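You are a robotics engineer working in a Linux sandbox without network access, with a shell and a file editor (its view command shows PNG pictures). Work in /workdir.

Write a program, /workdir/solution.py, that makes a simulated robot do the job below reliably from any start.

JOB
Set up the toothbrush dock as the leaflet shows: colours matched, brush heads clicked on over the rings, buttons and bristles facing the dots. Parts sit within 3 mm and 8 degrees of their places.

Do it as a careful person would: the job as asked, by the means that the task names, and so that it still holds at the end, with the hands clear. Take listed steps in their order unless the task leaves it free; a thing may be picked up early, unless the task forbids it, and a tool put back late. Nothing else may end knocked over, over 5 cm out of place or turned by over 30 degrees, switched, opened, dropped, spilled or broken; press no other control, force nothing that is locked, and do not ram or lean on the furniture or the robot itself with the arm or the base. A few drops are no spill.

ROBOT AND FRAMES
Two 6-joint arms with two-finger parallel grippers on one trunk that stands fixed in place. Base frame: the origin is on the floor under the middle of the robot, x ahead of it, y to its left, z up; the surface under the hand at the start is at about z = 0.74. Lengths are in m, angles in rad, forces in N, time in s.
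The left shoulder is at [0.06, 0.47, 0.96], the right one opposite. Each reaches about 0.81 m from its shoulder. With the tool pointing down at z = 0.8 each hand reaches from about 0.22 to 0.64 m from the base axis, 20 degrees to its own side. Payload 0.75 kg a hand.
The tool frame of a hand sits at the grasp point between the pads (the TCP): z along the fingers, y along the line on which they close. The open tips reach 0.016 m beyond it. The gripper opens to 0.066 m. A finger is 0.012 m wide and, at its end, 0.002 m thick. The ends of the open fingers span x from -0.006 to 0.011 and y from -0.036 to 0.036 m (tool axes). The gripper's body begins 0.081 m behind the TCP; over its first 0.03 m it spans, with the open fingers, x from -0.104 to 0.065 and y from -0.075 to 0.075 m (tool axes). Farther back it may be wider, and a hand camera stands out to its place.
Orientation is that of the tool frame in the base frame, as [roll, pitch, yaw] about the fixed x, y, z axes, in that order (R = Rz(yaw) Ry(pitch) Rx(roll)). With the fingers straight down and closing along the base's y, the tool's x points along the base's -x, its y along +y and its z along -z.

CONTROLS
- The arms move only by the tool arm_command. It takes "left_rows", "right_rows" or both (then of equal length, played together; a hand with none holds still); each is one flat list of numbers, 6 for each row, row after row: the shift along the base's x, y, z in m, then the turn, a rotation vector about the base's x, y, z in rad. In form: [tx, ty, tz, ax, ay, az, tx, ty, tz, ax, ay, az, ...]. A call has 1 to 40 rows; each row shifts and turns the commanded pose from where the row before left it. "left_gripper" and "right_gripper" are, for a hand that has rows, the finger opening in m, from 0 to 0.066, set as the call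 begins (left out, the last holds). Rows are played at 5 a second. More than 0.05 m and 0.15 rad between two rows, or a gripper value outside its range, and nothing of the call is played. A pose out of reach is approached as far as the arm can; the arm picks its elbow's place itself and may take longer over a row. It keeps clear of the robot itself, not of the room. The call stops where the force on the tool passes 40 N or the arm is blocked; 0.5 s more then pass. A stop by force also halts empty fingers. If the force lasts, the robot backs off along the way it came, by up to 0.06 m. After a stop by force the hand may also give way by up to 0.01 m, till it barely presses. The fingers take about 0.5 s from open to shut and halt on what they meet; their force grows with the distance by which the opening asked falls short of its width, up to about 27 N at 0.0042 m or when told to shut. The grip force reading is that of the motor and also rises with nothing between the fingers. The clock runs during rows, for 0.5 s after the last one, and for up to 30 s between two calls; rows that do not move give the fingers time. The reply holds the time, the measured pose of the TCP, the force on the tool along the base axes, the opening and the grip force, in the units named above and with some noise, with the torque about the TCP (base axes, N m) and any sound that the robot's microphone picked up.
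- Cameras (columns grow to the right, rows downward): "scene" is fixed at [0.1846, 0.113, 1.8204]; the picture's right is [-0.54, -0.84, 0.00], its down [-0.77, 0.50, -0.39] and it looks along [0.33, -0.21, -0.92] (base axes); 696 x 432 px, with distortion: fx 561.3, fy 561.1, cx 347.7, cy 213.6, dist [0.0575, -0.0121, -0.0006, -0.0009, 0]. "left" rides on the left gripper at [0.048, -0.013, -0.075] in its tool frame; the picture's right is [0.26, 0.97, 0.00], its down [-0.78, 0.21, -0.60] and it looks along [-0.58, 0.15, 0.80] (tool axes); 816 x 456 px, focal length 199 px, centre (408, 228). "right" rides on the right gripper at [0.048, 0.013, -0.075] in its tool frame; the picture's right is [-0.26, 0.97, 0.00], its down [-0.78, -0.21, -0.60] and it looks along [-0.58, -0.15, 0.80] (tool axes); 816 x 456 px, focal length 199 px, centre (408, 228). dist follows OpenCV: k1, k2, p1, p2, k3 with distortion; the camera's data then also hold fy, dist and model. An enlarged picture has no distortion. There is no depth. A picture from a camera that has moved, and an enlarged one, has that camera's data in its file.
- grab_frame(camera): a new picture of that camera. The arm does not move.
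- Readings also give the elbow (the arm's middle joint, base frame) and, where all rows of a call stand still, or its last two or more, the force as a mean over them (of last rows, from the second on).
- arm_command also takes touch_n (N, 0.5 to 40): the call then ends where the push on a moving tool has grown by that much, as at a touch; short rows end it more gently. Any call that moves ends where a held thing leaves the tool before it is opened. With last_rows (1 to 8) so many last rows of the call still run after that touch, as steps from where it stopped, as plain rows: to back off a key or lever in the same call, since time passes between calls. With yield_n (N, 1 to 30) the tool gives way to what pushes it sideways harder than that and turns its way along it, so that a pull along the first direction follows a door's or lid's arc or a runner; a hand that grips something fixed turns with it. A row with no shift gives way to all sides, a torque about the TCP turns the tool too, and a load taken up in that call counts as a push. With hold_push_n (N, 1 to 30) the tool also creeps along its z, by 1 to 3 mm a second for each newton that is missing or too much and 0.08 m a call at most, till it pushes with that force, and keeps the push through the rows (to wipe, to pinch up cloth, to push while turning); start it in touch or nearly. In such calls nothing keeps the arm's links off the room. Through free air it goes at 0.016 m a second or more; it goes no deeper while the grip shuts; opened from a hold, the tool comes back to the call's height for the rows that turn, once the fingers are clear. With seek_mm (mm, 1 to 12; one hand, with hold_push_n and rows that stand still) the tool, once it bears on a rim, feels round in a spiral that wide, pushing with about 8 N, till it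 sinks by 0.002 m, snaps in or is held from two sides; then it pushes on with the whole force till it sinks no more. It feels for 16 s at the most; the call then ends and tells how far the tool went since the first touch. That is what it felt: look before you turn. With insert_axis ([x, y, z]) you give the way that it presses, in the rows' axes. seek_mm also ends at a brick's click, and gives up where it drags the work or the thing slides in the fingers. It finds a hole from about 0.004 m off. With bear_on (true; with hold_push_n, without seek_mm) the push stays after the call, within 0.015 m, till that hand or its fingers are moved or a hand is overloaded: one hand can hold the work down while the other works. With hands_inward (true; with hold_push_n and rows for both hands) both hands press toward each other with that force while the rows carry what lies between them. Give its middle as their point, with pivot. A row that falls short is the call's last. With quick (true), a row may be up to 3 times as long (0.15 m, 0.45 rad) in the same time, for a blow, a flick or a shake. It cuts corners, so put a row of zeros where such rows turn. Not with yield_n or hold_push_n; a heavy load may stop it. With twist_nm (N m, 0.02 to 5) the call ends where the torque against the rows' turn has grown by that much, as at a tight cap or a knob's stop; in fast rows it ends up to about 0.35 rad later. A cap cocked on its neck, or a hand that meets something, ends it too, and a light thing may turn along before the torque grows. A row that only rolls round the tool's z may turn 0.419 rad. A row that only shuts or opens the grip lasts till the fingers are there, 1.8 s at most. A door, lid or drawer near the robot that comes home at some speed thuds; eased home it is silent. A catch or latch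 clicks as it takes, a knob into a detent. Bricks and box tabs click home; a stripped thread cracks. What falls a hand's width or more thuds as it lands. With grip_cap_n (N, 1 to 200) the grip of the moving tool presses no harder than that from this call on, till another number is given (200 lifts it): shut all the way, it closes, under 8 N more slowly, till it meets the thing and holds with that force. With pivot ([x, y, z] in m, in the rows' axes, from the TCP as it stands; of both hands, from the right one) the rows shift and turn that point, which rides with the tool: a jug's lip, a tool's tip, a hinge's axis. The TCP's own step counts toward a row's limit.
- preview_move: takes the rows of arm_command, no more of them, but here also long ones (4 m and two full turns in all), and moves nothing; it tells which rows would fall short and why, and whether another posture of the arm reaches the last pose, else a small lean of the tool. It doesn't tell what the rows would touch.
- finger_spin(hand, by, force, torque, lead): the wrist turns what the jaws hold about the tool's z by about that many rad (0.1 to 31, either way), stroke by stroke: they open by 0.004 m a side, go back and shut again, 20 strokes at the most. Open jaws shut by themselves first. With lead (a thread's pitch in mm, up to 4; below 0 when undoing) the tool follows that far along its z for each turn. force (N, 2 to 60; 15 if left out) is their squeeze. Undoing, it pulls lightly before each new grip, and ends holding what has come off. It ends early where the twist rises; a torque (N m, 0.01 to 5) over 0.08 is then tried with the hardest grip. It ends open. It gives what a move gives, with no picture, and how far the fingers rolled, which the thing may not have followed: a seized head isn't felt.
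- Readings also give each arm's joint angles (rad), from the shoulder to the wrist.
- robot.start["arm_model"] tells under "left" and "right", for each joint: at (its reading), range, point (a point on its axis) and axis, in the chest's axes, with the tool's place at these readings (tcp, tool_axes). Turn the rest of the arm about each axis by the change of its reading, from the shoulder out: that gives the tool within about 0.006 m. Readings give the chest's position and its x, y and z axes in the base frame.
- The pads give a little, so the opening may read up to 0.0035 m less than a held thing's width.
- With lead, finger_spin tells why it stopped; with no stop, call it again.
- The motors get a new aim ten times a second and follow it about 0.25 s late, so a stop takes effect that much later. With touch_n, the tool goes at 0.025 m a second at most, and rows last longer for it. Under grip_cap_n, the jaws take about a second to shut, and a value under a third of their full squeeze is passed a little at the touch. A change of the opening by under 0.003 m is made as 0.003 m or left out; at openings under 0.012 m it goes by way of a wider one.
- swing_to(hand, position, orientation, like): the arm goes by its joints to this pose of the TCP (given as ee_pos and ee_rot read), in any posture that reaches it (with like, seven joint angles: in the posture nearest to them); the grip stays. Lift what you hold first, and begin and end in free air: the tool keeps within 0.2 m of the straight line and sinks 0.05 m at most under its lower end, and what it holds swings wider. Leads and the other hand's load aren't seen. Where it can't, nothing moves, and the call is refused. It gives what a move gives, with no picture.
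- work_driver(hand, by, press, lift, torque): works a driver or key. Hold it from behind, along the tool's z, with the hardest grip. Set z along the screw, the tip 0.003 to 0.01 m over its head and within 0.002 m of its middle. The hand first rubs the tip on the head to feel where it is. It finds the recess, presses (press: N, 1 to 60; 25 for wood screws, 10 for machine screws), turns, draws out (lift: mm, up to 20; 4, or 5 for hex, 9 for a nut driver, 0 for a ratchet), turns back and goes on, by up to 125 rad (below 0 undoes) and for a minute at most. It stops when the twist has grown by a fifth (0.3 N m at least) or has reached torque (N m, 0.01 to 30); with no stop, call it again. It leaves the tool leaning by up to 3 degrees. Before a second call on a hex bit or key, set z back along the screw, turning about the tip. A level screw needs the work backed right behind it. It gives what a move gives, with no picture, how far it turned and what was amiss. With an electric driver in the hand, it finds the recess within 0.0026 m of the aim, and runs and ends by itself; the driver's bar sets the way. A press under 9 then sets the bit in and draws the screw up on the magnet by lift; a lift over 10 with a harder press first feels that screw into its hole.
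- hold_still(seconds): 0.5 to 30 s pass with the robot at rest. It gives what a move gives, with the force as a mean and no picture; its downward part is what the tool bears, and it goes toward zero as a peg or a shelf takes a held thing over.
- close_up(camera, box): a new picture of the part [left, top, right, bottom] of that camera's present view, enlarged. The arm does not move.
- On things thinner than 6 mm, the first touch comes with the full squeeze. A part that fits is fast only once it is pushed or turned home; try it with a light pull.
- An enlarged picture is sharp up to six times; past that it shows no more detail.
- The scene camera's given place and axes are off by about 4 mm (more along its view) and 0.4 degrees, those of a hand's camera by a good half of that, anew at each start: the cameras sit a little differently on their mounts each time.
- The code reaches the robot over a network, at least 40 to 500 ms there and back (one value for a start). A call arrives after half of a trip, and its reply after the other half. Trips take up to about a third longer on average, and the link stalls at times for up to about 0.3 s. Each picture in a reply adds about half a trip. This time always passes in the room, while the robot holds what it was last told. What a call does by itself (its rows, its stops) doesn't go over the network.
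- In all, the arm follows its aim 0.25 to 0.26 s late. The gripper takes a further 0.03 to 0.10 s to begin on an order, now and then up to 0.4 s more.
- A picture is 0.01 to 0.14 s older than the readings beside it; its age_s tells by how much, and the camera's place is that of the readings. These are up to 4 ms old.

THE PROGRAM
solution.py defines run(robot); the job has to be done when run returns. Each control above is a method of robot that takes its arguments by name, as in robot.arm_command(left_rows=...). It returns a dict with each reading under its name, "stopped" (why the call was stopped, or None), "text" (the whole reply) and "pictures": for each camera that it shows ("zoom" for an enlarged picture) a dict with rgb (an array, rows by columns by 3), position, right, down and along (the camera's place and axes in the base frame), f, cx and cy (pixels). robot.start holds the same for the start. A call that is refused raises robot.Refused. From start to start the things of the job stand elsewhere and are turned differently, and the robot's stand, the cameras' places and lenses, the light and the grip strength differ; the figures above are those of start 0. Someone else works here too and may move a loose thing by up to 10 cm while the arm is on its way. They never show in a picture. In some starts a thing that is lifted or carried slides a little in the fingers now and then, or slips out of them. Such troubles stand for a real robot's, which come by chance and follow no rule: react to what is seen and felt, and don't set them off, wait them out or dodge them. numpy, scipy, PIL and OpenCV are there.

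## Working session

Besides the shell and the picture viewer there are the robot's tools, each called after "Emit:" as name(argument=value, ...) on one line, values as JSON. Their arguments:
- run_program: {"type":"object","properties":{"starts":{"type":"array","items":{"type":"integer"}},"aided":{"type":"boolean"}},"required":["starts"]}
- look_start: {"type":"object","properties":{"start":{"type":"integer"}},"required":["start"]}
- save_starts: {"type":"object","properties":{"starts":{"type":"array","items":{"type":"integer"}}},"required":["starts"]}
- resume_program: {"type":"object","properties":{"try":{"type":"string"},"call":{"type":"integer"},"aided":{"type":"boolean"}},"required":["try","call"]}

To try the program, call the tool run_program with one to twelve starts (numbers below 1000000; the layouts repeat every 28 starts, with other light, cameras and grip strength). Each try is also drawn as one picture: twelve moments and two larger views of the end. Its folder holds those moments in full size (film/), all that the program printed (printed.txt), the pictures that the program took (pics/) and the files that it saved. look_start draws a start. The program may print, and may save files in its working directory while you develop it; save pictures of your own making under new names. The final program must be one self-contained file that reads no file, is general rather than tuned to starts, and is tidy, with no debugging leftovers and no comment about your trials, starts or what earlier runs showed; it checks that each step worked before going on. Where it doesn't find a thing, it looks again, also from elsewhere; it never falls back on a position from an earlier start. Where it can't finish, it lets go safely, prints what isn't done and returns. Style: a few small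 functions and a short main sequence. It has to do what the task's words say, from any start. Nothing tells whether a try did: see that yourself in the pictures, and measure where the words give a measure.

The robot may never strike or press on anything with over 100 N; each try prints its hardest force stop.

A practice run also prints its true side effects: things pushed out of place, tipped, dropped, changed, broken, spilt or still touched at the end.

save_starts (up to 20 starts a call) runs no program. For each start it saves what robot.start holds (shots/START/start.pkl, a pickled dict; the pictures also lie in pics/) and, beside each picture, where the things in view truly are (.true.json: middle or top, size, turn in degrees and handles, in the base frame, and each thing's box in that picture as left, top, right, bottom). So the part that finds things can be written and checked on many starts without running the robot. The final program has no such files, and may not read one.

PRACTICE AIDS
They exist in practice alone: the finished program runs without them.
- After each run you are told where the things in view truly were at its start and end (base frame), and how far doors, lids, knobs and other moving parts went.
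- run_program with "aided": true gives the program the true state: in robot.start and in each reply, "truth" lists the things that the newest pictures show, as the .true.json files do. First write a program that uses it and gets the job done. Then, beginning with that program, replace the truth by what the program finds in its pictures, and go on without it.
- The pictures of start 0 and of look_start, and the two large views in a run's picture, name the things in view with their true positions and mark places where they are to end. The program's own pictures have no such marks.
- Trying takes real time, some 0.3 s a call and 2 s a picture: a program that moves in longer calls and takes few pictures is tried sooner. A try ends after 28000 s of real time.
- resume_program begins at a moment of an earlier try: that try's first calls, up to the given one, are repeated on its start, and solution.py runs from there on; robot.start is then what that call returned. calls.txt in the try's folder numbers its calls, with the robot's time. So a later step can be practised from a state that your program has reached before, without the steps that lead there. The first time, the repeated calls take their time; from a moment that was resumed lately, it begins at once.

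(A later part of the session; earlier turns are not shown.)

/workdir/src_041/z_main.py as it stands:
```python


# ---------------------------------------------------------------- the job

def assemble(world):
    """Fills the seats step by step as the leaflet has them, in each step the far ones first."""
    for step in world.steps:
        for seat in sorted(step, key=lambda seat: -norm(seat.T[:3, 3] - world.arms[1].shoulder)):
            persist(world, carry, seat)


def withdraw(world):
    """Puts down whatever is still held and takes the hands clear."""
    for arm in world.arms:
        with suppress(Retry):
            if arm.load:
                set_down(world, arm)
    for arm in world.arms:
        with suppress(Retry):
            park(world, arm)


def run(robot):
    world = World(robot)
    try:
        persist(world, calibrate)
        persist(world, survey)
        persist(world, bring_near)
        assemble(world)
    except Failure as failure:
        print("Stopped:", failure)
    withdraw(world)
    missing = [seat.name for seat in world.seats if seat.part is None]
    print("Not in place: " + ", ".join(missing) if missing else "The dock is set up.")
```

```bash
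cd /workdir && cat src/i_find.py src/k_dock.py src/z_main.py
```

```text
# ---------------------------------------------------------------- finding things

POSTS = [(0.46, 0.0), (0.48, -0.36), (0.5, 0.26), (0.6, -0.36), (0.36, -0.2), (0.33, -0.42), (0.36, 0.16), (0.5, 0.48),
         (0.5, -0.16), (0.62, 0.2), (0.36, -0.55), (0.66, -0.14), (0.68, -0.5), (0.36, 0.44), (0.7, 0.05)]
COARSE = (12, 8, 5, 3, 2)
ABSENT, LIKELY, SURE = range(3)


def pixels(view, shape, T, length):
    return length * view.f[0] / norm(apply(T, shape.middle) - view.eye)


def spread_of(shift, height, tilt, yaw):
    return np.array([shift * MM, shift * MM, height * MM, tilt, tilt, yaw])


def track(view, thing, reach, spread, others=()):
    """Finds a thing again within reach (mm) of its pose, or near other poses. Returns its pose and the share of its edges found."""
    shape, T = thing.shape, thing.T
    start = best_shift(view, shape, T, max(pixels(view, shape, T, reach * MM), 4))
    found = [fit(view, shape, T, spread, COARSE[2:])] + [fit(view, shape, first, spread, COARSE, T) for first in (start, T)]
    found += [fit(view, shape, other, spread, (18,) + COARSE) for other in others]
    scores = [support(view, shape, placed) @ [2, -1] - 4 * (k > 0) - 10 * (k > 2) for k, placed in enumerate(found)]
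    T = found[np.argmax(scores)]
    return T, share(view, shape, T)


def best_of(view, shape, starts, spread):
    """The best fit from some first guesses, and by how many edge points it beats those that are turned otherwise."""
    found = [fit(view, shape, T, spread, (18,) + COARSE) for T in starts]
    scores = np.array([support(view, shape, placed) @ [2, -1] for placed in found])
    best = found[scores.argmax()]
    others = [score for score, placed in zip(scores, found) if norm(gap(best, placed)[3:]) > 30 * DEG]
    return best, scores.max() - max(others, default=0)


def rolls(T, pivot=(0, 0, 0)):
    """The pose T in eight turns about a line along its axis."""
    return [T @ pose(pivot) @ turn @ inv(pose(pivot)) for turn in standing(8)]


def faced(view, handle, T, belief):
    """The pose T of a handle or its half turn, whichever has the button where the picture shows it, or else where it was believed to be.

    Also returns whether the picture tells."""
    eye = apply(inv(T), view.eye)
    side = np.sign(eye[1])
    panel = np.array([(x, side * 11.3, z) for x in (-2, 0, 2) for z in range(58, 100, 3)]) * MM
    shown = view.shows(apply(T, panel), skip=handle.shape) & (side * unit(eye - panel)[:, 1] > 0.15)
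    plain = sample(view.plane(*handle.shape.tints), view.project(apply(T, panel))[None])[0] > 0.15
    vote = side * np.mean(shown * np.where(plain, 1, -1))
    return T @ upright(0 * UP, np.pi * (vote + 0.5 * T[:3, 1] @ belief[:3, 1] < 0)), abs(vote) > 0.6


def mistakes(thing, T):
    """The poses that can be taken for T from afar."""
    if thing.kind == "tray":
        steps = np.arange(-2, 3) * 0.025
        return [T @ upright((x, y, 0), yaw) for x in steps for y in steps for yaw in (0, np.pi / 2)]
    return rolls(T, thing.shape.heart) if thing.keyed else [T]


def slid(view, shape, T, reach):
    """The pose T, moved on its level by up to about reach (m) to where its outline matches best."""
    middle = apply(T, shape.middle)
    seen_at = apply(best_shift(view, shape, T, pixels(view, shape, T, reach)), shape.middle)
    return shifted(T, view.at_height(view.project(seen_at), middle[2]) - middle)


def close_view(world, arm, thing, poses):
    """A close-up that holds a thing in all these poses."""
    thing.put(poses[0])
    view = world.look(arm, np.concatenate([apply(T, thing.shape.points(0.015)) for T in poses]))
    thing.put(None)
    return view


def heading(world, arm, thing, T):
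    """Finds the way in which a lying thing points."""
    heart = pose(apply(T, thing.shape.heart))
    turned = [heart @ turn @ inv(heart) @ T for turn in standing(24)]
    view = close_view(world, arm, thing, turned)
    return best_of(view, thing.shape, [slid(view, thing.shape, T, 0.012) for T in turned], spread_of(10, 6, 0.2, 0.2))[0]


def examine(world, arm, thing, T, rough=False):
    """Checks a pose in a close-up. Returns the refined pose and how sure it is."""
    shape, belief = thing.shape, T
    view = close_view(world, arm, thing, [T])
    spread = spread_of(20, 20, 0.08, 0.1) if rough else spread_of(10, 4, 0.02 if tilt_of(T) < 0.2 else 0.2, 0.3)
    if thing.kind == "tray":
        spread = spread_of(10, 0.5, 0.01, 0.3)
    if thing.kind == "handle" and tilt_of(T) < 0.2:
        view.blockers.append((stand_shape(60, 60, 1, 14), T))
    T, lead = best_of(view, shape, [slid(view, shape, start, 0.014) for start in mistakes(thing, T)], spread)
    if thing.keyed and colour_score(view, shape, T) > 0.1:
        T, lead = best_of(view, shape, rolls(T), spread)
    T, turn_known = faced(view, thing, T, belief) if thing.kind == "handle" else (T, lead > 15 or not thing.keyed)
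    seen, due = support(view, shape, T)
    whole = min(len(shape.edges(apply(inv(T), view.eye))[1]), 560)
    likely = seen > 0.5 * due and seen > 0.3 * whole and colour_score(view, shape, T) > 0.15
    sure = likely and seen > 0.62 * due and seen > 0.5 * whole and turn_known
    note(view, thing, T, seen, due, whole, int(likely) + int(sure), lead)
    return T, SURE if sure else LIKELY if likely else ABSENT


def note(*a):
    pass


def unexplained(world, arm, view, thing):
    """A mask of the pixels that are not taken up by the fingers or by known things which look like this one."""
    groups = [apply(part.T, part.shape.points(3 * MM)) for part in world.parts if part.T is not None]
    if thing.kind == "tray":
        groups += [apply(tray.T, tray.shape.points()) for tray in world.trays if tray.T is not None]
    if world.dock.T is not None and thing is not world.dock:
        groups += [apply(world.dock.T, np.array(circle(9, 22, 8, (x, -26))) * MM) for x in SOCKETS.values()]
    free = np.ones(view.size[::-1], np.float32)
    for points in groups + [apply(arm.T, corners) for corners in finger_shape(arm.width).corners]:
        if apply(inv(view.T), points)[:, 2].min() > 0.005:
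            cv2.fillConvexPoly(free, cv2.convexHull(np.clip(view.project(points), -2000, 3000).astype(np.int32)), 0)
    free[[0, -1]] = free[:, [0, -1]] = 0
    return free


def offers(world, arm, view, things, fallen):
    """Where in a wide view these things may stand, or those that may have fallen lie: (score, name, pose), likeliest first."""
    found = []
    for thing in {thing.name: thing for thing in things}.values():
        free, count = unexplained(world, arm, view, thing), 1 + sum(other.name == thing.name for other in things)
        for lies in (False, True)[:1 + (thing in fallen)]:
            stances = [T for T in thing.stances if (tilt_of(T) > 0.5) == lies]
            if stances:
                places = proposals(view, thing.shape, stances, free, count, lambda P: world.within(P, 0.72 if lies else 0.78))
                found += [(score - 0.1 * lies, thing.name, T) for score, T in places]
    return sorted(found, key=lambda offer: -offer[0])


def identify(world, arm, view, things, least, fallen=(), rough=False):
    """Places those of the things that a wide view and its close-ups show. Returns the ones that are not sure yet."""
    doubtful = []
    for _, name, T in offers(world, arm, view, things, fallen):
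        thing = next((thing for thing in things if thing.name == name and thing.T is None), None)
        if thing is None or colour_score(view, thing.shape, T, unexplained(world, arm, view, thing)) < least / (1 + (thing.kind == "ring")):
            continue
        if thing in world.parts:
            heart = apply(T, thing.shape.heart)
            T = shifted(T, view.at_height(view.project(heart), heart[2] + world.floor(heart) - TABLE) - heart)
        T, grade = examine(world, arm, thing, heading(world, arm, thing, T) if tilt_of(T) > 0.5 else T, rough)
        twins, apart = [other for other in world.things if other.kind == thing.kind], 0.2 if thing.kind == "tray" else 0.012
        if grade and all(norm(apply(other.T, thing.shape.middle) - apply(T, thing.shape.middle)) > apart for other in twins):
            thing.put(T)
            doubtful += [thing] * (grade == LIKELY)
    return doubtful


def confirm(world, thing, rough=False):
    """Looks at a thing from near by, and from more sides if need be. It counts as not found if the doubt remains."""
    T, votes = thing.T, 0
    for turn in (0, 1, -1):
        arm = peer(world, world.arms, apply(T, thing.shape.middle), 0.22 if thing in world.parts else 0.3, turn, 0.45)
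        seen_at, grade = examine(world, arm, thing, T, rough)
        T, votes = seen_at if grade else T, votes + grade
        thing.put(T)
        if grade == SURE:
            return
    if votes < 2:
        thing.put(None)


def search(world, things, near=None, rough=False):
    """Looks from one place after another, then from other sides and for fainter signs, until these things are found."""
    posts = [np.array([*post, TABLE]) for post in POSTS]
    if near is not None:
        near = np.array([*near[:2], TABLE])
        posts = sorted(posts + [near], key=lambda post: norm(post - near))
    world.surveying = True
    for count, (turn, post) in enumerate((turn, post) for turn in (0, 0.9, -0.9) for post in posts):
        missing = [thing for thing in things if thing.T is None and (thing.kind != "tray" or turn == 0)]
        if missing:
            arm = peer(world, world.arms, post, 0.3 - 0.04 * abs(turn), turn)
            wary = near is not None or count > 2
            fallen = [thing for thing in missing if near is not None or turn or (wary and thing.kind != "ring")]
            for thing in identify(world, arm, world.look(arm), missing, 0.14 if turn else 0.22 if wary else 0.35, fallen, rough):
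                confirm(world, thing, rough)
    world.surveying = False
    for thing in things:
        if thing.T is None and thing.kind != "tray":
            raise Failure("the " + thing.name + " was not found")
        if thing.T is not None and not rough:
            floor = world.floor(thing.T[:3, 3]) if thing in world.parts else TABLE
            if thing not in world.parts or (tilt_of(thing.T) < 0.1 and abs(thing.T[2, 3] - floor) < 0.008):
                thing.put(upright((*thing.T[:2, 3], floor), yaw_of(thing.T)))


def survey(world):
    """Finds the trays and all parts, and notes the holders and pegs in which parts stand."""
    search(world, world.parts + world.trays)
    for part in world.parts:
        if part.kind in STANDS and tilt_of(part.T) < 0.2 and world.floor(part.T[:3, 3]) > TABLE:
            world.stands.append(Thing(part.kind + " stand", stand_shape(*STANDS[part.kind])))
            world.stands[-1].put(part.T)
    world.home = world.dock.T
    return True


# ---------------------------------------------------------------- calibration

def calibrate_mount(world, arm):
    """Corrects the camera's place on the hand by where it sees the open fingers."""
    fingers = finger_shape(arm.width)
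    fingers.solids = []
    view = world.look(arm, apply(arm.T, [(5 * MM, y, z) for y in (-0.047, 0.047) for z in (0.018, -0.02)]))
    view.blockers = []
    starts = [best_shift(view, fingers, shifted(arm.T, view.T[:3, 2] * depth * MM), 60) for depth in range(-9, 10, 3)]
    found = [fit(view, fingers, T, spread_of(4, 4, 0.004, 0.004), (18,) + COARSE, arm.T) for T in starts]
    T = max(found, key=lambda T: share(view, fingers, T))
    print("mount", arm.side, share(view, fingers, T), gap(arm.T, T) * 1e3)
    if share(view, fingers, T) > 0.78:
        arm.mount = inv(T) @ view.T


def solve_offsets(world, sights):
    """Sets the joint offsets and the dock's pose that best explain all sights of it."""
    def dock(x):
        return upright((x[12], x[13], TABLE), x[14])

    def misses(x):
        offsets = dict(zip(world.arms, (x[:6], x[6:12])))
        return np.array([gap(forward(arm.shoulder, read + offsets[arm]) @ arm.mount @ seen, dock(x)) for arm, read, seen in sights])

    first = np.r_[world.arms[0].offset, world.arms[1].offset, world.dock.T[:2, 3], yaw_of(world.dock.T)]
    x = least_squares(lambda x: np.r_[(misses(x) / spread_of(2.5, 2.5, 0.008, 0.008)).ravel(), x[:12] / 0.03], first).x
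    world.arms[0].offset, world.arms[1].offset = x[:6], x[6:12]
    world.dock.put(dock(x))
    print("calib miss", norm(misses(x)[:, :3]).max() * 1e3)


def calibrate(world):
    """Finds the dock, and learns the true joint angles and the colour cast from views of it by both hands."""
    dock, sights = world.dock, []
    for arm in world.arms:
        calibrate_mount(world, arm)
    search(world, [dock], rough=True)
    world.surveying = True
    for arm in world.arms[::-1]:
        for turn, lean, distance in ((0, 0, 0.3), (0.9, 0.3, 0.27), (0, 0.7, 0.33), (-0.9, 0.3, 0.27), (0, 0.2, 0.4), (0.4, 0, 0.25)):
            peer(world, [arm], dock.T[:3, 3], distance, turn, lean)
            if arm.mount is arm.given_mount:
                calibrate_mount(world, arm)
            view, last = world.look(arm), dock.T
            dock.put(None)
            T = None if identify(world, arm, view, [dock], 0.14, rough=True) else dock.T
            dock.put(last)
            if T is not None:
                plate = apply(T, np.array([(x, y, 20) for x in range(-130, 131, 4) for y in range(-42, 43, 4)]) * MM)
                world.white[arm] = white_of(sample(view.rgb, view.project(plate[view.shows(plate, skip=dock.shape)])[None]) * world.white[arm])
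                sights.append((arm, arm.read, inv(view.T) @ T))
                solve_offsets(world, sights)
    return len({arm for arm, _, _ in sights}) == 2


# ---------------------------------------------------------------- bringing the dock within reach

def end_cost(world, T):
    """What it would cost to fill the far one of the end seats, with the dock at T and the brushes on it."""
    brushes, now = Thing("brushes", brushes_shape()), world.dock.T
    brushes.put(T)
    world.stands.append(brushes)
    world.dock.put(T)
    seat = max(world.steps[-1], key=lambda seat: seat.T[0, 3])
    part = seat.parts[0]
    cost = min(rate(world, arm, part, Grasps(part), shifted(seat.T, UP * 4 * MM), seat.depth + HOVER)[0].min() for arm in world.arms)
    world.dock.put(now)
    world.stands.pop()
    return cost


def nearer_places(world):
    """Yields costs and poses for the dock, a little way from where it first stood, to which it can slide freely."""
    outline, now = np.array([(x, y, 8) for x in range(-140, 141, 14) for y in (-36, 36)]) * MM, world.dock.T

    def free(T):
        return clearance(apply(T, outline), np.full(len(outline), 8 * MM), world.obstacles(skip=world.dock), 0.01)

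    for angle in np.arange(90, 271, 30) * DEG:
        for turn in (-15, 0, 15):
            step = gap(now, moved(world.home, np.r_[0.035 * about(2, angle)[:, 0], UP * turn * DEG]))
            way = [moved(now, step * share) for share in (0.3, 0.55, 0.8, 1)]
            if min(free(T) for T in way) > free(now) - MM:
                yield np.mean([min(end_cost(world, T), 60) for T in way[2:]]), way[-1]


def drags(world):
    """Yields the ways to drag the dock by one of its middle sockets: cost, arm, socket, grasp, and the hand's last pose."""
    places = list(nearer_places(world))
    for x in sorted(SOCKETS.values(), key=abs)[:3]:
        socket = Part("socket", stand_shape(17, 15, 11, 19), (), [(13, 39, 8, (0, 15, 30, 150, 165, 180, 195, 210, 330, 345), 0)])
        socket.put(world.dock.T @ pose((x * MM, 6 * MM, DOCK_FLOOR)), world.dock)
        grasps = Grasps(socket)
        for arm in world.arms:
            take = rate(world, arm, socket, grasps, socket.T, 0)[0] + grasps.costs + abs(x) / 10
            for cost, T in places:
                costs = take + strain(arm, T @ socket.place @ grasps.poses)
                grasp = grasps.poses.reshape(-1, 4, 4)[costs.argmin()]
                yield cost + 0.2 * costs.min(), arm, socket, grasp, T @ socket.place @ grasp


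def pull(arm, goal):
    """Moves the tool to a pose against whatever holds it back."""
    bias = 0
    for q in arm.line(arm.T, goal, 0.007):
        arm.send([arm.aim_for(q - arm.offset, bias)])
        bias += 0.4 * (q - arm.q)
        print("  pull", gap(goal, arm.T) * 1e3, arm.reply[arm.side + "_wrist_force"], arm.width)


def bring_near(world):
    """Draws the empty dock a little way over the table if its far seat would be hard to reach. Returns whether it can stay."""
    dock, now = world.dock, end_cost(world, world.dock.T)
    if now < 7:
        return True
    cost, arm, socket, grasp, goal = min(drags(world), key=lambda drag: drag[0], default=[NO_WAY] * 5)
    if cost > min(now - 3, 55):
        return True
    print(">> drag", now, cost, arm.side, socket.place[:3, 3] * 1e3, gap(socket.T @ grasp, goal) * 1e3, "lean %.0f" % (np.arccos(-grasp[2, 2]) / DEG))
    park(world, world.other(arm))
    travel(world, arm, socket.T @ grasp @ pose(-UP * BACK_OFF), 0.05)
    check_base(world, arm, dock, socket.T)
    for _ in range(2):
        arm.glide(socket.T @ grasp, 0.008)
    arm.grip(0)
    with suppress(Retry):
        if abs(arm.width - 0.032) < 6 * MM:
            pull(arm, goal)
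    world.lost[dock] = arm.T @ inv(socket.place @ grasp)
    let_go(arm, 0.05)


# ---------------------------------------------------------------- the job

def effort(world, seats):
    """What it would cost to fill these seats in this order."""
    now, total = {part: part.T for seat in seats for part in seat.parts}, 0
    for seat in seats:
        move = plan(world, seat, [part for part in seat.parts if part.carrier is None])
        move.part.put(seat.T, seat.base)
        total += move.cost
    for part, T in now.items():
        part.put(T)
    return total


def assemble(world):
    """Fills the seats step by step as the leaflet has them, in each step working from the far end toward one of the arms."""
    for step in world.steps:
        orders = [sorted(step, key=lambda seat: -norm(seat.T[:3, 3] - arm.shoulder)) for arm in world.arms[::-1]]
        for seat in orders[0] if orders[0] == orders[1] else min(orders, key=lambda order: effort(world, order)):
            persist(world, carry, seat)


def withdraw(world):
    """Puts down whatever is still held and takes the hands clear."""
    for arm in world.arms:
        with suppress(Retry):
            if arm.load:
                set_down(world, arm)
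    for arm in world.arms:
        with suppress(Retry):
            park(world, arm)


def run(robot):
    world = World(robot)
    try:
        persist(world, calibrate)
        persist(world, survey)
        persist(world, bring_near)
        assemble(world)
    except Failure as failure:
        print("Stopped:", failure)
    withdraw(world)
    missing = [seat.name for seat in world.seats if seat.part is None]
    print("Not in place: " + ", ".join(missing) if missing else "The dock is set up.")
```

```bash
cd /workdir && cat src/c_parts.py; cat xb.py; cat drv.py
```

```text
# ---------------------------------------------------------------- the parts

TINTS = {"teal": (-0.5, 0.27), "pink": (0.27, -0.06), "blue": (-0.17, 0.48), "yellow": (0.12, -0.85),
         "green": (-0.2, -0.18), "orange": (0.36, -0.62), "sky": (-0.45, 0.45)}
TINTS = {name: np.array(value) for name, value in TINTS.items()}
SOCKETS = {"teal": -86, "pink": -42, "blue": 2, "yellow": 46}
STANDS = {"handle": (18, 16, 11, 12), "head": (1, 1, 1, 14)}
DOCK_FLOOR, TRAY_FLOOR = 22 * MM, 5 * MM
ANY_TURN = range(0, 360, 15)
BRISTLES_ASIDE = 4 * np.cos(np.radians(ANY_TURN)) ** 8
COLLAR_GRIPS = [(12, 14, 6.5, ANY_TURN, BRISTLES_ASIDE), (12, 14, 3.5, ANY_TURN, 3 + BRISTLES_ASIDE)]
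NECK_GRIPS = [(40, 9, 6.5, ANY_TURN, 0)]


def dock_shape():
    s = Shape()
    s.rim("light", (19.1, 148, 44, 20.4), end=1, step=4)
    s.rim("light", (4.3, 148, 44, 20.4), end=-1, step=4)
    s.body(None, [(4, 148, 44, 20.4), (19, 148, 44, 20.4), (21.5, 145, 41, 18)])
    for colour, x in SOCKETS.items():
        s.rim(colour, (22, 6), (x, -26), step=1.2)
        s.mark(colour, circle(2, 22, 3, (x, -26)), circle(14, 22, 4, (x, -26)))
        s.rim("dark", (40.8, 13.5, 11.5, 8.1), (x, 6))
        s.rim("light", (41.4, 17.1, 15.1, 11.6), (x, 6))
        s.body(None, [(22, 17.1, 15.1, 11.6), (41, 17.1, 15.1, 11.6)], (x, 6))
    for at, top, inner, outer in (((-126, 6), 35.7, 10.4, 13.8), ((110, 0), 29.5, 25.5, 28.9)):
        s.rim("dark", (top - 0.7, inner), at)
        s.rim("light", (top, outer), at)
        s.body(None, [(22, outer), (top - 0.5, outer)], at)
    return s


def handle_shape(colour, ringed=False):
    s, face = Shape(), pose(turn=(np.pi / 2, 0, 0))
    s.body(colour, [(0, 12.83, 10.87, 7.9), (118, 12.88, 10.93, 8)])
    s.body(colour, [(119.5, 9.88), (125, 8.76)], step=1)
    s.body("any", [(134.5, 1.85), (148, 1.85)], step=0.7)
    s.rim(colour, (1.3, 12.83, 10.87, 7.9), end=-1)
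    s.rim("any", (118, 12.88, 10.93, 8))
    s.rim("any", (11.3, 5.6, 25.25, 5.59), (0, 78.2), frame=face)
    s.rim("dark", (12, 4), (0, 94.4), frame=face, step=1.2)
    if ringed:
        s.body(colour, [(125.4, 8.75), (132.5, 8.75)], step=0.8)
        s.rim("any", (132.5, 8.75), step=0.9)
        s.rim("any", (132.3, 5.3), step=0.9)
    else:
        s.body("any", [(125, 5), (132.3, 5)], step=0.7)
        s.rim("any", (125, 8.76), step=1.3)
        s.rim("any", (125, 5), end=-1, step=1)
        s.rim("any", (132.3, 5), step=1)
    s.mark(colour, circle(7, 20, 2) + circle(7, 45, 3) + circle(7, 112, 3) + [(0, 0, 8), (0, 0, 120)],
           circle(26, 60, 4) + [(0, 0, -20), (0, 0, 150)])
    return s


def ring_shape(colour):
    s = Shape()
    s.body(colour, [(0.4, 8.75), (7.5, 8.75)], step=0.8)
    s.rim(colour, (0.4, 8.75), end=-1, step=0.8)
    s.rim(colour, (7.5, 8.75), end=1, step=0.8)
    s.rim("any", (7.3, 5.3), step=1)
    s.mark(colour, circle(7, 5), circle(18, 4))
    return s


def head_shape():
    s, tufts, at = Shape(), (4, 4.66, 1), (0, -6.8)
    s.body("any", [(0, 6.92), (16, 6.98), (26, 6.32), (36, 3.73), (58, 3.03)], step=1)
    s.rim("any", (0, 6.92), end=-1, step=0.7)
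    s.body("any", [(59, 5.4, 2.4, 2), (78.5, 4.87, 2.5, 1.5), (80, 4, 1.3, 1.2)], step=1)
    s.rim("any", (80, 4, 1.3, 1.2), end=1, step=0.8)
    s.body("sky", [(60.2, *tufts), (78.1, *tufts)], at, step=1)
    s.rim("sky", (60.2, *tufts), at, end=-1, step=0.7)
    s.rim("sky", (78.1, *tufts), at, end=1, step=0.7)
    s.mark("sky", [(0, -6, z) for z in (62, 69, 75)], circle(18, 69, 4) + [(0, -6, 45)])
    return s


def timer_shape():
    s = Shape()
    for low, high in ((0.5, 10), (69.8, 79.5)):
        s.body("orange", [(low, 10), (high, 10)], step=1)
        s.rim("orange", (low, 10), end=-1, step=1)
        s.rim("orange", (high, 10), end=1, step=1)
    s.body(None, [(10, 8.5), (69.8, 8.5)])
    s.mark("orange", circle(5, 5, 3) + circle(5, 75, 3) + [(0, 0, 17), (0, 0, 23)],
           circle(22, 5, 3) + circle(22, 75, 3) + [(0, 0, 57), (0, 0, 63)])
    return s


def beaker_shape():
    s = Shape()
    s.body("green", [(0, 25), (82, 25)])
    s.rim("green", (0, 25), end=-1)
    s.rim("green", (82, 25), end=1)
    s.rim("any", (82, 22.2), end=1)
    s.mark("green", circle(19, 6) + circle(19, 76), circle(40, 6) + circle(40, 76))
    return s


def tray_shape():
    s = Shape()
    s.rim("dark", (10.8, 104.8, 129.8, 12), end=1, step=5)
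    s.rim("dark", (0, 105, 130, 12), end=-1, step=5)
    s.rim("dark", (9.8, 101, 126, 8), step=7)
    s.rim("light", (5, 101, 126, 8), step=7)
    for at, a, b in (((103, 0), 2, 130), ((-103, 0), 2, 130), ((0, 128), 105, 2), ((0, -128), 105, 2)):
        s.body(None, [(0, a, b, 1), (10.5, a, b, 1)], at)
    border = np.array([(x, y, 0) for x in (-1, -0.4, 0.4, 1) for y in (-1, -0.4, 0.4, 1) if max(abs(x), abs(y)) == 1])
    s.mark("shade", border * [95, 120, 0], border * [117, 142, 0])
    return s


def stand_shape(a, b, r, height):
    s = Shape()
    s.body(None, [(0, a, b, r), (height, a, b, r)])
    return s


def brushes_shape():
    """The room that the four finished brushes take up on the dock."""
    s = Shape()
    for x in SOCKETS.values():
        s.body(None, [(22, 13), (146, 13)], (x, 6))
        s.body(None, [(146, 9), (235, 9)], (x, 6))
    return s


def finger_shape(opening):
    """Both fingers in the tool's frame."""
    s = Shape()
    for side in (-1, 1):
        def place(points):
            return [(x, side * (opening / MM / 2 + out), z) for x, out, z in points]
        s.line("dark", *place([(-1.9, 0, 15.5), (-20.9, 5, -40)]), (-1, 0, 0), step=1.5)
        s.line("dark", *place([(-1.9, 0, 15.5), (8.1, 0, 15.5)]), (0, 0, 1), step=0.7)
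        s.line("dark", *place([(8.1, 1, 15.5), (17.3, 21, -30)]), (1, side, 0), step=1.5)
        s.hull(place([(x, out, 15.5) for x in (-1.9, 8.1) for out in (0, 1.5)]
                     + [(-25, 6.5, -54), (-25, 25, -54), (-20, 23, -36), (19, 5, -38), (19, 23, -36)]))
        s.hull(place([(x, out, z) for x, z in ((19, -38), (26, -46), (26, -56), (18, -82), (-18, -82), (-25, -54))
                      for out in (6, 26)]))
    return s


FINGER_BALLS = np.array([(x, out, z, r) for xs, out, z, r in (
    ((-1, 3, 7), 1, 14.5, 1), ((-2.5, 3, 7.5), 2.3, 8, 2.2), ((-4.5, 2, 7.5), 4.5, 0, 3.5), ((-6, 1, 8), 7.5, -10, 5),
    ((-8, 8.5), 10.5, -22, 7), ((-11, 10), 14, -36, 9), ((-14, 1, 16), 16, -51, 10), ((-7, 7), 17, -66, 11))
    for x in xs]) * MM
BODY_BALLS = np.array([(x, y, -87, 17) for x in (-10, 10) for y in range(-63, 64, 21)]
                      + [(0, 0, -118, 36), (0, 0, -155, 40), (0, 0, -200, 45), (-50, 0, -115, 30), (-80, 0, -110, 35),
                         (48, 13, -87, 20), (48, -13, -87, 20)]) * MM


def hand_balls(opening):
    """Spheres (x, y, z, radius) that fill the gripper."""
    finger = FINGER_BALLS + [0, opening / 2, 0, 0]
    return np.r_[finger, finger * [1, -1, 1, 1], BODY_BALLS]


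def standing(turns, span=2 * np.pi):
    return [upright(0 * UP, span * k / turns) for k in range(turns)]


def lying(radius, rolls=(0,), turns=36):
    return [T @ pose(UP * radius * MM, (np.pi / 2, 0, 0)) @ pose(turn=UP * roll * DEG) for T in standing(turns) for roll in rolls]


class Thing:
    """Something on the table, with the stances in which it may rest.

    Its pose T is None while unknown, and follows what carries it."""

    def __init__(self, name, shape, stances=(), keyed=False):
        self.name, self.shape, self.stances, self.keyed = name, shape, stances, keyed
        self.kind, self.carrier, self.place = name.split()[-1], None, None

    @property
    def T(self):
        if self.carrier is None:
            return self.place
        return None if self.carrier.T is None else self.carrier.T @ self.place

    def put(self, T, carrier=None):
        self.carrier, self.place = carrier, T if carrier is None else inv(carrier.T) @ T


class Part(Thing):
    """A thing to be seated. grips lists for the fingers: height, width and depth (mm), turns about its axis (degrees), cost."""

    def __init__(self, name, shape, stances, grips, squeeze=200, keyed=False):
        super().__init__(name, shape, stances, keyed)
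        self.grips, self.squeeze, self.failed, self.detours, self.clicked = grips, squeeze, [], 0, False


class Seat:
    """A place on a base for one of some parts, reached by an insertion of this depth that gets tight at entry."""

    def __init__(self, name, base, at, depth, parts, entry=None):
        self.name, self.base, self.at, self.depth, self.parts = name, base, pose(np.array(at) * MM), depth * MM, parts
        self.entry, self.part = (entry or depth) * MM, None

    @property
    def T(self):
        if self.base is None:
            return self.at
        return None if self.base.T is None else self.base.T @ self.at

    def fill(self, part, T):
        """From now on the part moves with the base; a ring becomes part of its handle's shape."""
        self.part = part
        part.put(T, self.base)
        if part.kind == "ring":
            self.base.shape = handle_shape(part.name.split()[0], ringed=True)
            part.put(None)


def leaflet_steps(dock):
    """The seats, grouped by the leaflet's steps."""
    once = standing(1)
    handle_grips = [(z, width, 9.5, turns, cost) for width, turns in ((26, (90, 270)), (22, (0, 180)))
                    for z, cost in ((106, 2.5), (90, 0.5), (76, 0), (58, 0.5))]
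    handles = {c: Part(c + " handle", handle_shape(c), once + lying(11), handle_grips, keyed=True) for c in SOCKETS}
    rings = {c: Part(c + " ring", ring_shape(c), once + lying(8.75, turns=4), [(4, 17.5, 3.5, ANY_TURN, 0)]) for c in SOCKETS}
    heads = [Part("head", head_shape(), standing(8) + lying(7, (90, 270)), COLLAR_GRIPS, keyed=True) for _ in SOCKETS]
    beaker = Part("beaker", beaker_shape(), once + lying(25), [(z, 50, 9.5, ANY_TURN, 0) for z in (68, 50)], squeeze=10)
    timer = Part("timer", timer_shape(), once + lying(10), [(74, 20, 7.5, ANY_TURN, 0)])
    return [[Seat(c + " handle", dock, (x, 6, 22), 20, [handles[c]]) for c, x in SOCKETS.items()],
            [Seat(c + " ring", handles[c], (0, 0, 125), 24, [rings[c]], entry=8.5) for c in SOCKETS],
            [Seat(c + " brush head", handles[c], (0, 0, 133), 16, heads) for c in SOCKETS],
            [Seat("beaker", dock, (110, 0, 22), 8, [beaker]), Seat("timer", dock, (-126, 6, 22), 14, [timer])]]
# experiment helpers
exec(open('/workdir/fake.py').read())
np.set_printoptions(precision=1,suppress=True,linewidth=170)
N=[0]; NOTES=[]; TRUTH=[]
class Counted:
    def __init__(s,robot,n=0): s._r,s.n=robot,n; s.start=robot.start; s.Refused=robot.Refused; s.truth={}; s.pics=0
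    def __getattr__(s,k):
        f=getattr(s._r,k)
        def g(**a):
            s.n+=1; r=f(**a); s.last=r; TRUTH[:]=r.get('truth') or TRUTH
            for p in r.get('pictures',{}).values(): p['call']=s.n
            return r
        return g
_vi=View.__init__
def vi(self,picture,*a,**k):
    _vi(self,picture,*a,**k); self.picture=picture; self.white=a[1] if len(a)>1 else (1,1,1)
View.__init__=vi
def keep(view,thing,T,tag):
    N[0]+=1; im=draw(view,[(thing.shape,T)]); cv2.putText(im,tag,(5,448),0,.6,(0,255,255),2); cv2.imwrite('t%03d.jpg'%N[0],im,[1,80])
    pic=dict(view.picture); pic['rgb']=cv2.imencode('.jpg',pic['rgb'],[1,97])[1]
    pickle.dump((pic,view.T,view.white,[(getattr(s,'tag','x'),B) for s,B in view.blockers],thing.name,T,thing.T),open('t%03d.pkl'%N[0],'wb'))
    mid=apply(T,thing.shape.middle); tr=min([t for t in TRUTH if thing.kind in t['name']],key=lambda t:norm(t['centre']-mid),default=None)
    print('  t%03d c%d'%(N[0],pic.get('call',0)),tag,'' if tr is None else 'TRUE %s dyaw %.1f tilt %s'%((tr['centre']-mid)*1e3,wrap(tr['yaw']*DEG-yaw_of(T))/DEG,tr.get('tilt')))
def note(view,thing,T,seen,due,whole,good,lead):
    keep(view,thing,T,'%s %s %d/%d/%d col %.2f z%.1f at %s yaw %.0f tilt %.0f lead %.0f'%(thing.name,['no','maybe','OK'][good],seen,due,whole,colour_score(view,thing.shape,T),view.f[0]/199.3,T[:3,3]*1e3,yaw_of(T)/DEG,tilt_of(T)/DEG,lead))
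_track=track
def track(view,thing,*a,**k):
    T,share=_track(view,thing,*a,**k)
    keep(view,thing,T,'%s %.2f %s z%.1f'%(thing.name,share,gap(thing.T,T)*1e3,view.f[0]/199.3))
    return T,share
_ti=Thing.__init__
def ti(self,name,shape,*a):
    _ti(self,name,shape,*a); shape.tag=name
Thing.__init__=ti
_hs=handle_shape
def handle_shape(c,ringed=False):
    s=_hs(c,ringed); s.tag=c+' handle'+'+'*ringed; return s
_fs=finger_shape
def finger_shape(o):
    s=_fs(o); s.tag=o; return s
def load_view(f):
    pic,T,white,bl,name,Tf,T0=pickle.load(open(f,'rb')); pic['rgb']=cv2.imdecode(pic['rgb'],1)
    w=load_view.__dict__.setdefault('w',None) or fake_world(0); load_view.w=w
    th={t.name:t for t in [w.dock]+w.trays+w.parts}
    for c in SOCKETS: th[c+' handle+']=Thing(c+' handle+',_hs(c,True))
    if name+'+' in [t for t,B in bl]: name+='+'
    return View(pic,T,white,[(th[t].shape if isinstance(t,str) else finger_shape(t),B) for t,B in bl if not isinstance(t,str) or t in th]),th[name],Tf,T0
def sound(arm): return [l for l in arm.reply['text'].split('\n') if not l.startswith(('left','right','time','chest','head pan','stops so far'))]
def checkpoint(w,tag=''):
    r=w.robot; objs=[w.dock]+w.trays+w.parts+w.arms; idx=lambda o:None if o is None else objs.index(o)
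    st={'things':[(t.place,idx(t.carrier),getattr(t,'facing',0)) for t in objs[:-2]],'white':[w.white[a] for a in w.arms],'stands':[(t.name,t.place) for t in w.stands],
      'seats':[idx(s.part) for st in w.steps for s in st],'surveying':w.surveying,
      'arms':[{k:(v if k!='load' else idx(v)) for k,v in a.__dict__.items() if k not in('robot',)} for a in w.arms]}
    for a in st['arms']: a['reply']={k:v for k,v in a['reply'].items() if k!='pictures'}; a['lens']={'f':a['lens']['f'],'rgb':np.zeros(a['lens']['rgb'].shape,bool)[:,:,:0]}
    pickle.dump(st,open('ck%03d.pkl'%r.n,'wb')); print('== checkpoint',r.n,tag)
def restore(robot,run,n):
    import glob as G
    st=pickle.load(open(G.glob(f'/workdir/runs/{run}*/ck{n:03d}.pkl')[0],'rb')); w=fake_world(27); w.robot=Counted(robot,n) if robot else None
    objs=[w.dock]+w.trays+w.parts+w.arms; ob=lambda i:None if i is None else objs[i]
    for t,(T,c,f) in zip(objs,st['things']): t.place,t.carrier,t.facing=T,ob(c),f
    for s,i in zip([s for x in w.steps for s in x],st['seats']): s.part=ob(i)
    w.white=dict(zip(w.arms,st['white'])); w.surveying=st['surveying']; w.stands=[]
    for name,T in st['stands']: t=Thing(name,stand_shape(*STANDS[name.split()[0]])); t.put(T); w.stands.append(t)
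    for x in w.steps[1]:
        if x.part: x.fill(x.part,x.T)
    for a,d in zip(w.arms,st['arms']):
        a.__dict__.update(d); a.robot=w.robot; a.load=ob(d['load'])
    return w
LOG=[]
_send=Arm.send
def send(self,aims,*a,**k):
    try: _send(self,aims,*a,**k)
    finally:
        r=self.reply; LOG.append((self.side,self.joints(aims[-1]),self.read.copy(),np.r_[r[self.side+'_wrist_force'],r[self.side+'_wrist_torque']],self.shoulder,self.offset.copy(),len(aims))); pickle.dump(LOG,open('log.pkl','wb'))
        if sound(self) or r['stopped']: print('  !! c%d'%self.robot.n,self.side,sound(self),r['stopped'])
Arm.send=send
FL=[]
_follow=Arm.follow
def follow(self,path,*a,**k):
    b,s0=self.read.copy(),self.slack.copy()
    _follow(self,path,*a,**k)
    FL.append((self.side,b,np.array(path)-self.offset,s0,self.read.copy(),self.slack.copy(),k.get('touching',False))); pickle.dump(FL,open('fl.pkl','wb'))
Arm.follow=follow
def which_start(robot):
    return int(os.path.basename(os.getcwd()).split('start')[-1]) if 'start' in os.getcwd() else None
DROP=[]
_follow2=Arm.follow
def follow2(self,path,*a,**k):
    if self.load and self.load.kind in DROP and len(path)>9:
        DROP.remove(self.load.kind); _follow2(self,path[:int(len(path)*.5)],*a,**k)
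        print('!! TEST DROP',self.load.name,self.load.T[:3,3]*1e3); self.grip(.066); self.grip(0); raise Retry('the held thing left the tool')
    _follow2(self,path,*a,**k)
Arm.follow=follow2
exec(open('/workdir/xa.py').read()); load_src(globals()); exec(open('/workdir/xb.py').read())
RESUME=None
T0=time.time(); _persist=persist; _run=run; _World=World
def persist(w,action,*d):
    if RESUME and action in (calibrate,survey) or d and d[0].part is not None or action is bring_near and any(s.part for s in w.seats): return
    if w.home is None: w.home=w.dock.T
    _persist(w,action,*d); checkpoint(w,'%s %.0f'%(d[0].name if d else action.__name__,time.time()-T0))
def run(robot):
    import traceback
    global World
    w=restore(robot,*RESUME) if RESUME else _World(Counted(robot))
    World=lambda r:w
    try: _run(robot); print('== END')
    except Exception: print('!! CRASH',traceback.format_exc())
```

```bash
cd /workdir && grep -n "checkpoint 378" -A75 runs/043_start124/out.txt | cut -c1-170 | head -110; cat src/a_geom.py | head -80
```

```text
285:== checkpoint 378 teal handle 2069
286->> yellow ring right 2.5 yellow ring [-1.5 -2.6 18.4] lean 30
287-  t139 c380 yellow ring 0.96 [-1.  -1.2  1.8  0.3 -0.1 -0. ] z6.0 TRUE [ 4.6 -2.5 -1.5] dyaw 146.4 tilt 0
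288-  t140 c382 yellow ring 0.97 [-0.6 -0.5 -0.4  1.6  2.5 -0.5] z6.0 TRUE [ 5.2 -2.  -1.2] dyaw 146.5 tilt 0
289-  t141 c384 yellow ring 0.92 [ 0.   0.  -0.2  2.3 -0.7 -0.2] z6.0 TRUE [ 5.1 -2.  -0.9] dyaw 146.5 tilt 0
290-  t142 c386 yellow ring 0.78 [ 0.2 -0.1 -0.3  4.1 -5.6 -0.3] z6.0 TRUE [ 5.  -1.9 -0.6] dyaw 146.5 tilt 0
291-pick miss [ 0.4 -0.4  0.3]
292-width 16.5 17.5
293-  t143 c389 yellow ring 0.90 [  0.8   1.1   1.3   9.5 -12.5   0. ] z5.3 TRUE [ 5.3 -2.4 -1.1] dyaw 146.2 tilt 1
294-  > 2.1 yellow ring
295-  t144 c391 yellow ring 0.90 [-0.1 -0.1  0.  -3.3  8.3 -0. ] z5.4 TRUE [ 6.  -2.9  1.2] dyaw 145.7 tilt 1
296-  t145 c392 yellow handle 0.81 [-0.5  0.8 -0.2 -1.6  2.5  5.9] z2.5 TRUE [ 6.7 -2.2  0.9] dyaw 3.0 tilt 0
297-  h 30.0 [ 0.7  0.4 33.5 -1.6 -3.9 -3.3] [-0.7, -0.6, -1.4]
298-  t146 c395 yellow ring 0.85 [ 0.   0.  -0.   1.4 -0.5  0. ] z5.4 TRUE [ 6.8 -2.2  0.5] dyaw 145.6 tilt 0
299-  t147 c396 yellow handle 0.79 [-0.1 -0.1 -0.3 -1.5  1.8  4.1] z2.3 TRUE [ 6.7 -2.3  1.1] dyaw 3.1 tilt 0
300-  h 26.0 [ 0.9  0.5 28.5  3.5 -9.6 -2.6] [8.0, 7.2, 0.9]
301-  h 22.8 [-0.1 -0.5 19.8 -0.8 -6.5 -2.9] [7.9, 6.6, 1.0]
302-  h 19.6 [  0.6   0.5  19.9   2.5 -12.8  -2.6] [-2.0, -1.4, 1.1]
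303-  h 16.4 [  0.4  -0.7  14.3  -0.  -12.1   0.2] [7.5, 7.4, 0.3]
304-  h 13.2 [-0.  -0.8  9.6 -5.5 -7.4 -2.8] [-3.1, -2.1, 0.3]
305-  h 10.0 [  0.8   0.2  11.7  -2.5 -10.2  -2.3] [-7.4, -7.0, -0.6]
306-  h 10.0 [-0.5 -1.1 10.7 -4.4 -9.  -2.9] [8.5, 6.8, 1.0]
307-  h 10.0 [ -0.8   0.2   9.9  -3.3 -10.7  -3. ] [-6.4, -4.9, -0.8]
308-  h 10.0 [ -0.7   0.4   9.7  -3.3 -10.7  -3. ] [-4.4, -4.1, 0.2]
309-  h 10.0 [ -0.6   0.5   9.7  -2.8 -11.5  -3. ] [-7.4, -6.1, -0.8]
310-  h 6.8 [-0.9  0.1  4.  -8.6 -4.6 -1.4] [-4.2, -3.2, -0.4]
311-  h 3.6 [ 1.1  1.1  3.7 -9.5 -1.6 -0.7] [-5.0, -3.9, 0.4]
312-  h 0.4 [ 1.5  1.1  3.7 -9.1 -3.8 -1.2] [4.7, 4.4, -0.5]
313-  h -2.8 [ 1.6  1.   4.1 -7.9 -5.4 -1.3] [3.1, 2.1, -0.7]
314-  t148 c411 yellow ring 0.75 [-0.4 -0.2  0.2 -5.7  9.7 -0. ] z5.4 TRUE [ 7.5 -2.1  0.1] dyaw 145.5 tilt 1
315-  t149 c412 yellow handle 0.89 [ 0.7  0.5  0.   0.8 -0.   0.9] z1.8 TRUE [ 6.9 -2.7  1.1] dyaw 2.3 tilt 1
316-attempt 0 yellow ring [  0.3   0.3   4.4 -14.5   5.8  -2.2]
317-  t150 c416 yellow handle 0.84 [-1.2 -0.8  0.4 -1.3 -3.   2.3] z2.4 TRUE [ 7.3 -2.   0.7] dyaw 2.2 tilt 0
318-  t151 c417 yellow ring 0.30 [  1.    0.5  -0.5 -15.5  -3.    0.1] z6.0 TRUE [ 7.2 -1.6  4.4] dyaw 146.3 tilt 25
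319-Trying again: the yellow ring is not where it was
320-  t152 c420 yellow ring no 33/90/116 col 0.71 z5.1 at [574.2 -54.8 889. ] yaw 49 tilt 0 lead -24 TRUE [ 5.8 -3.2  2.3] dyaw 72.0 tilt 25
321-  t153 c422 yellow ring no 24/104/117 col 0.75 z5.1 at [573.5 -55.7 888.6] yaw 50 tilt 0 lead -56 TRUE [ 6.6 -2.3  2.6] dyaw 71.2 tilt 25
322-  t154 c424 yellow ring no 28/92/116 col 0.70 z5.1 at [574.3 -55.2 888.4] yaw 49 tilt 0 lead -36 TRUE [ 5.7 -2.8  2.8] dyaw 71.8 tilt 25
323-  t155 c548 yellow ring no 20/117/117 col 0.29 z6.0 at [744.5 622.  740.1] yaw 0 tilt 0 lead -77 TRUE [-164.5 -680.   151.2] dyaw 121.0 tilt 25
324-  t156 c550 yellow ring maybe 50/94/94 col 0.53 z6.0 at [736.7 617.1 750.1] yaw 17 tilt 96 lead 6 TRUE [-157.9 -671.5  145.3] dyaw 104.1 tilt 25
325-  t157 c552 yellow ring no 27/95/95 col 0.03 z6.0 at [744.4 603.9 750.2] yaw -10 tilt 97 lead -41 TRUE [-163.9 -658.2  145.2] dyaw 130.7 tilt 25
326-  t158 c554 yellow ring no 0/99/99 col 0.00 z6.0 at [730.6 620.7 750.1] yaw 17 tilt 96 lead -99 TRUE [-151.7 -675.2  145.3] dyaw 104.1 tilt 25
327-  t159 c556 yellow ring no 6/76/76 col 0.02 z5.9 at [727.9 625.7 750. ] yaw 16 tilt 104 lead -64 TRUE [-148.9 -680.2  145.9] dyaw 104.8 tilt 25
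328-Stopped: the yellow ring was not found
329-Not in place: teal ring, pink ring, blue ring, yellow ring, teal brush head, pink brush head, blue brush head, yellow brush head, beaker, timer
330-== END
from contextlib import suppress

import cv2
import numpy as np
from scipy.ndimage import gaussian_filter1d
from scipy.optimize import least_squares
from scipy.spatial import ConvexHull
from scipy.spatial.transform import Rotation

MM = 1e-3
DEG = np.pi / 180
UP = np.array([0.0, 0.0, 1.0])
TABLE = 0.74


# ---------------------------------------------------------------- poses

def pose(p=(0, 0, 0), turn=(0, 0, 0)):
    """4x4 pose from a position and a rotation vector or matrix."""
    T = np.eye(4)
    turn = np.asarray(turn, float)
    T[:3, :3] = turn if turn.ndim == 2 else cv2.Rodrigues(turn)[0]
    T[:3, 3] = p
    return T


def inv(T):
    return pose(-T[:3, :3].T @ T[:3, 3], T[:3, :3].T)


def apply(T, P):
    return np.asarray(P, float) @ T[:3, :3].T + T[:3, 3]


def rotvec(R):
    return Rotation.from_matrix(R[:3, :3]).as_rotvec()


def gap(A, B):
    """Shift and turn (base axes) that lead from pose A to pose B."""
    return np.r_[B[:3, 3] - A[:3, 3], rotvec(B[:3, :3] @ A[:3, :3].T)]


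def moved(T, step):
    return pose(T[:3, 3] + step[:3], pose(turn=step[3:])[:3, :3] @ T[:3, :3])


def shifted(T, shift):
    return pose(shift) @ T


def upright(p, yaw=0.0):
    return pose(p, UP * yaw)


def yaw_of(T):
    return np.arctan2(T[1, 0] - T[0, 1], T[0, 0] + T[1, 1])


def tilt_of(T):
    return np.arccos(np.clip(T[2, 2], -1, 1))


def wrap(a):
    return (a + np.pi) % (2 * np.pi) - np.pi


def unit(v):
    return v / np.maximum(np.linalg.norm(v, axis=-1, keepdims=True), 1e-12)


def norm(v):
    return np.linalg.norm(v, axis=-1)
```

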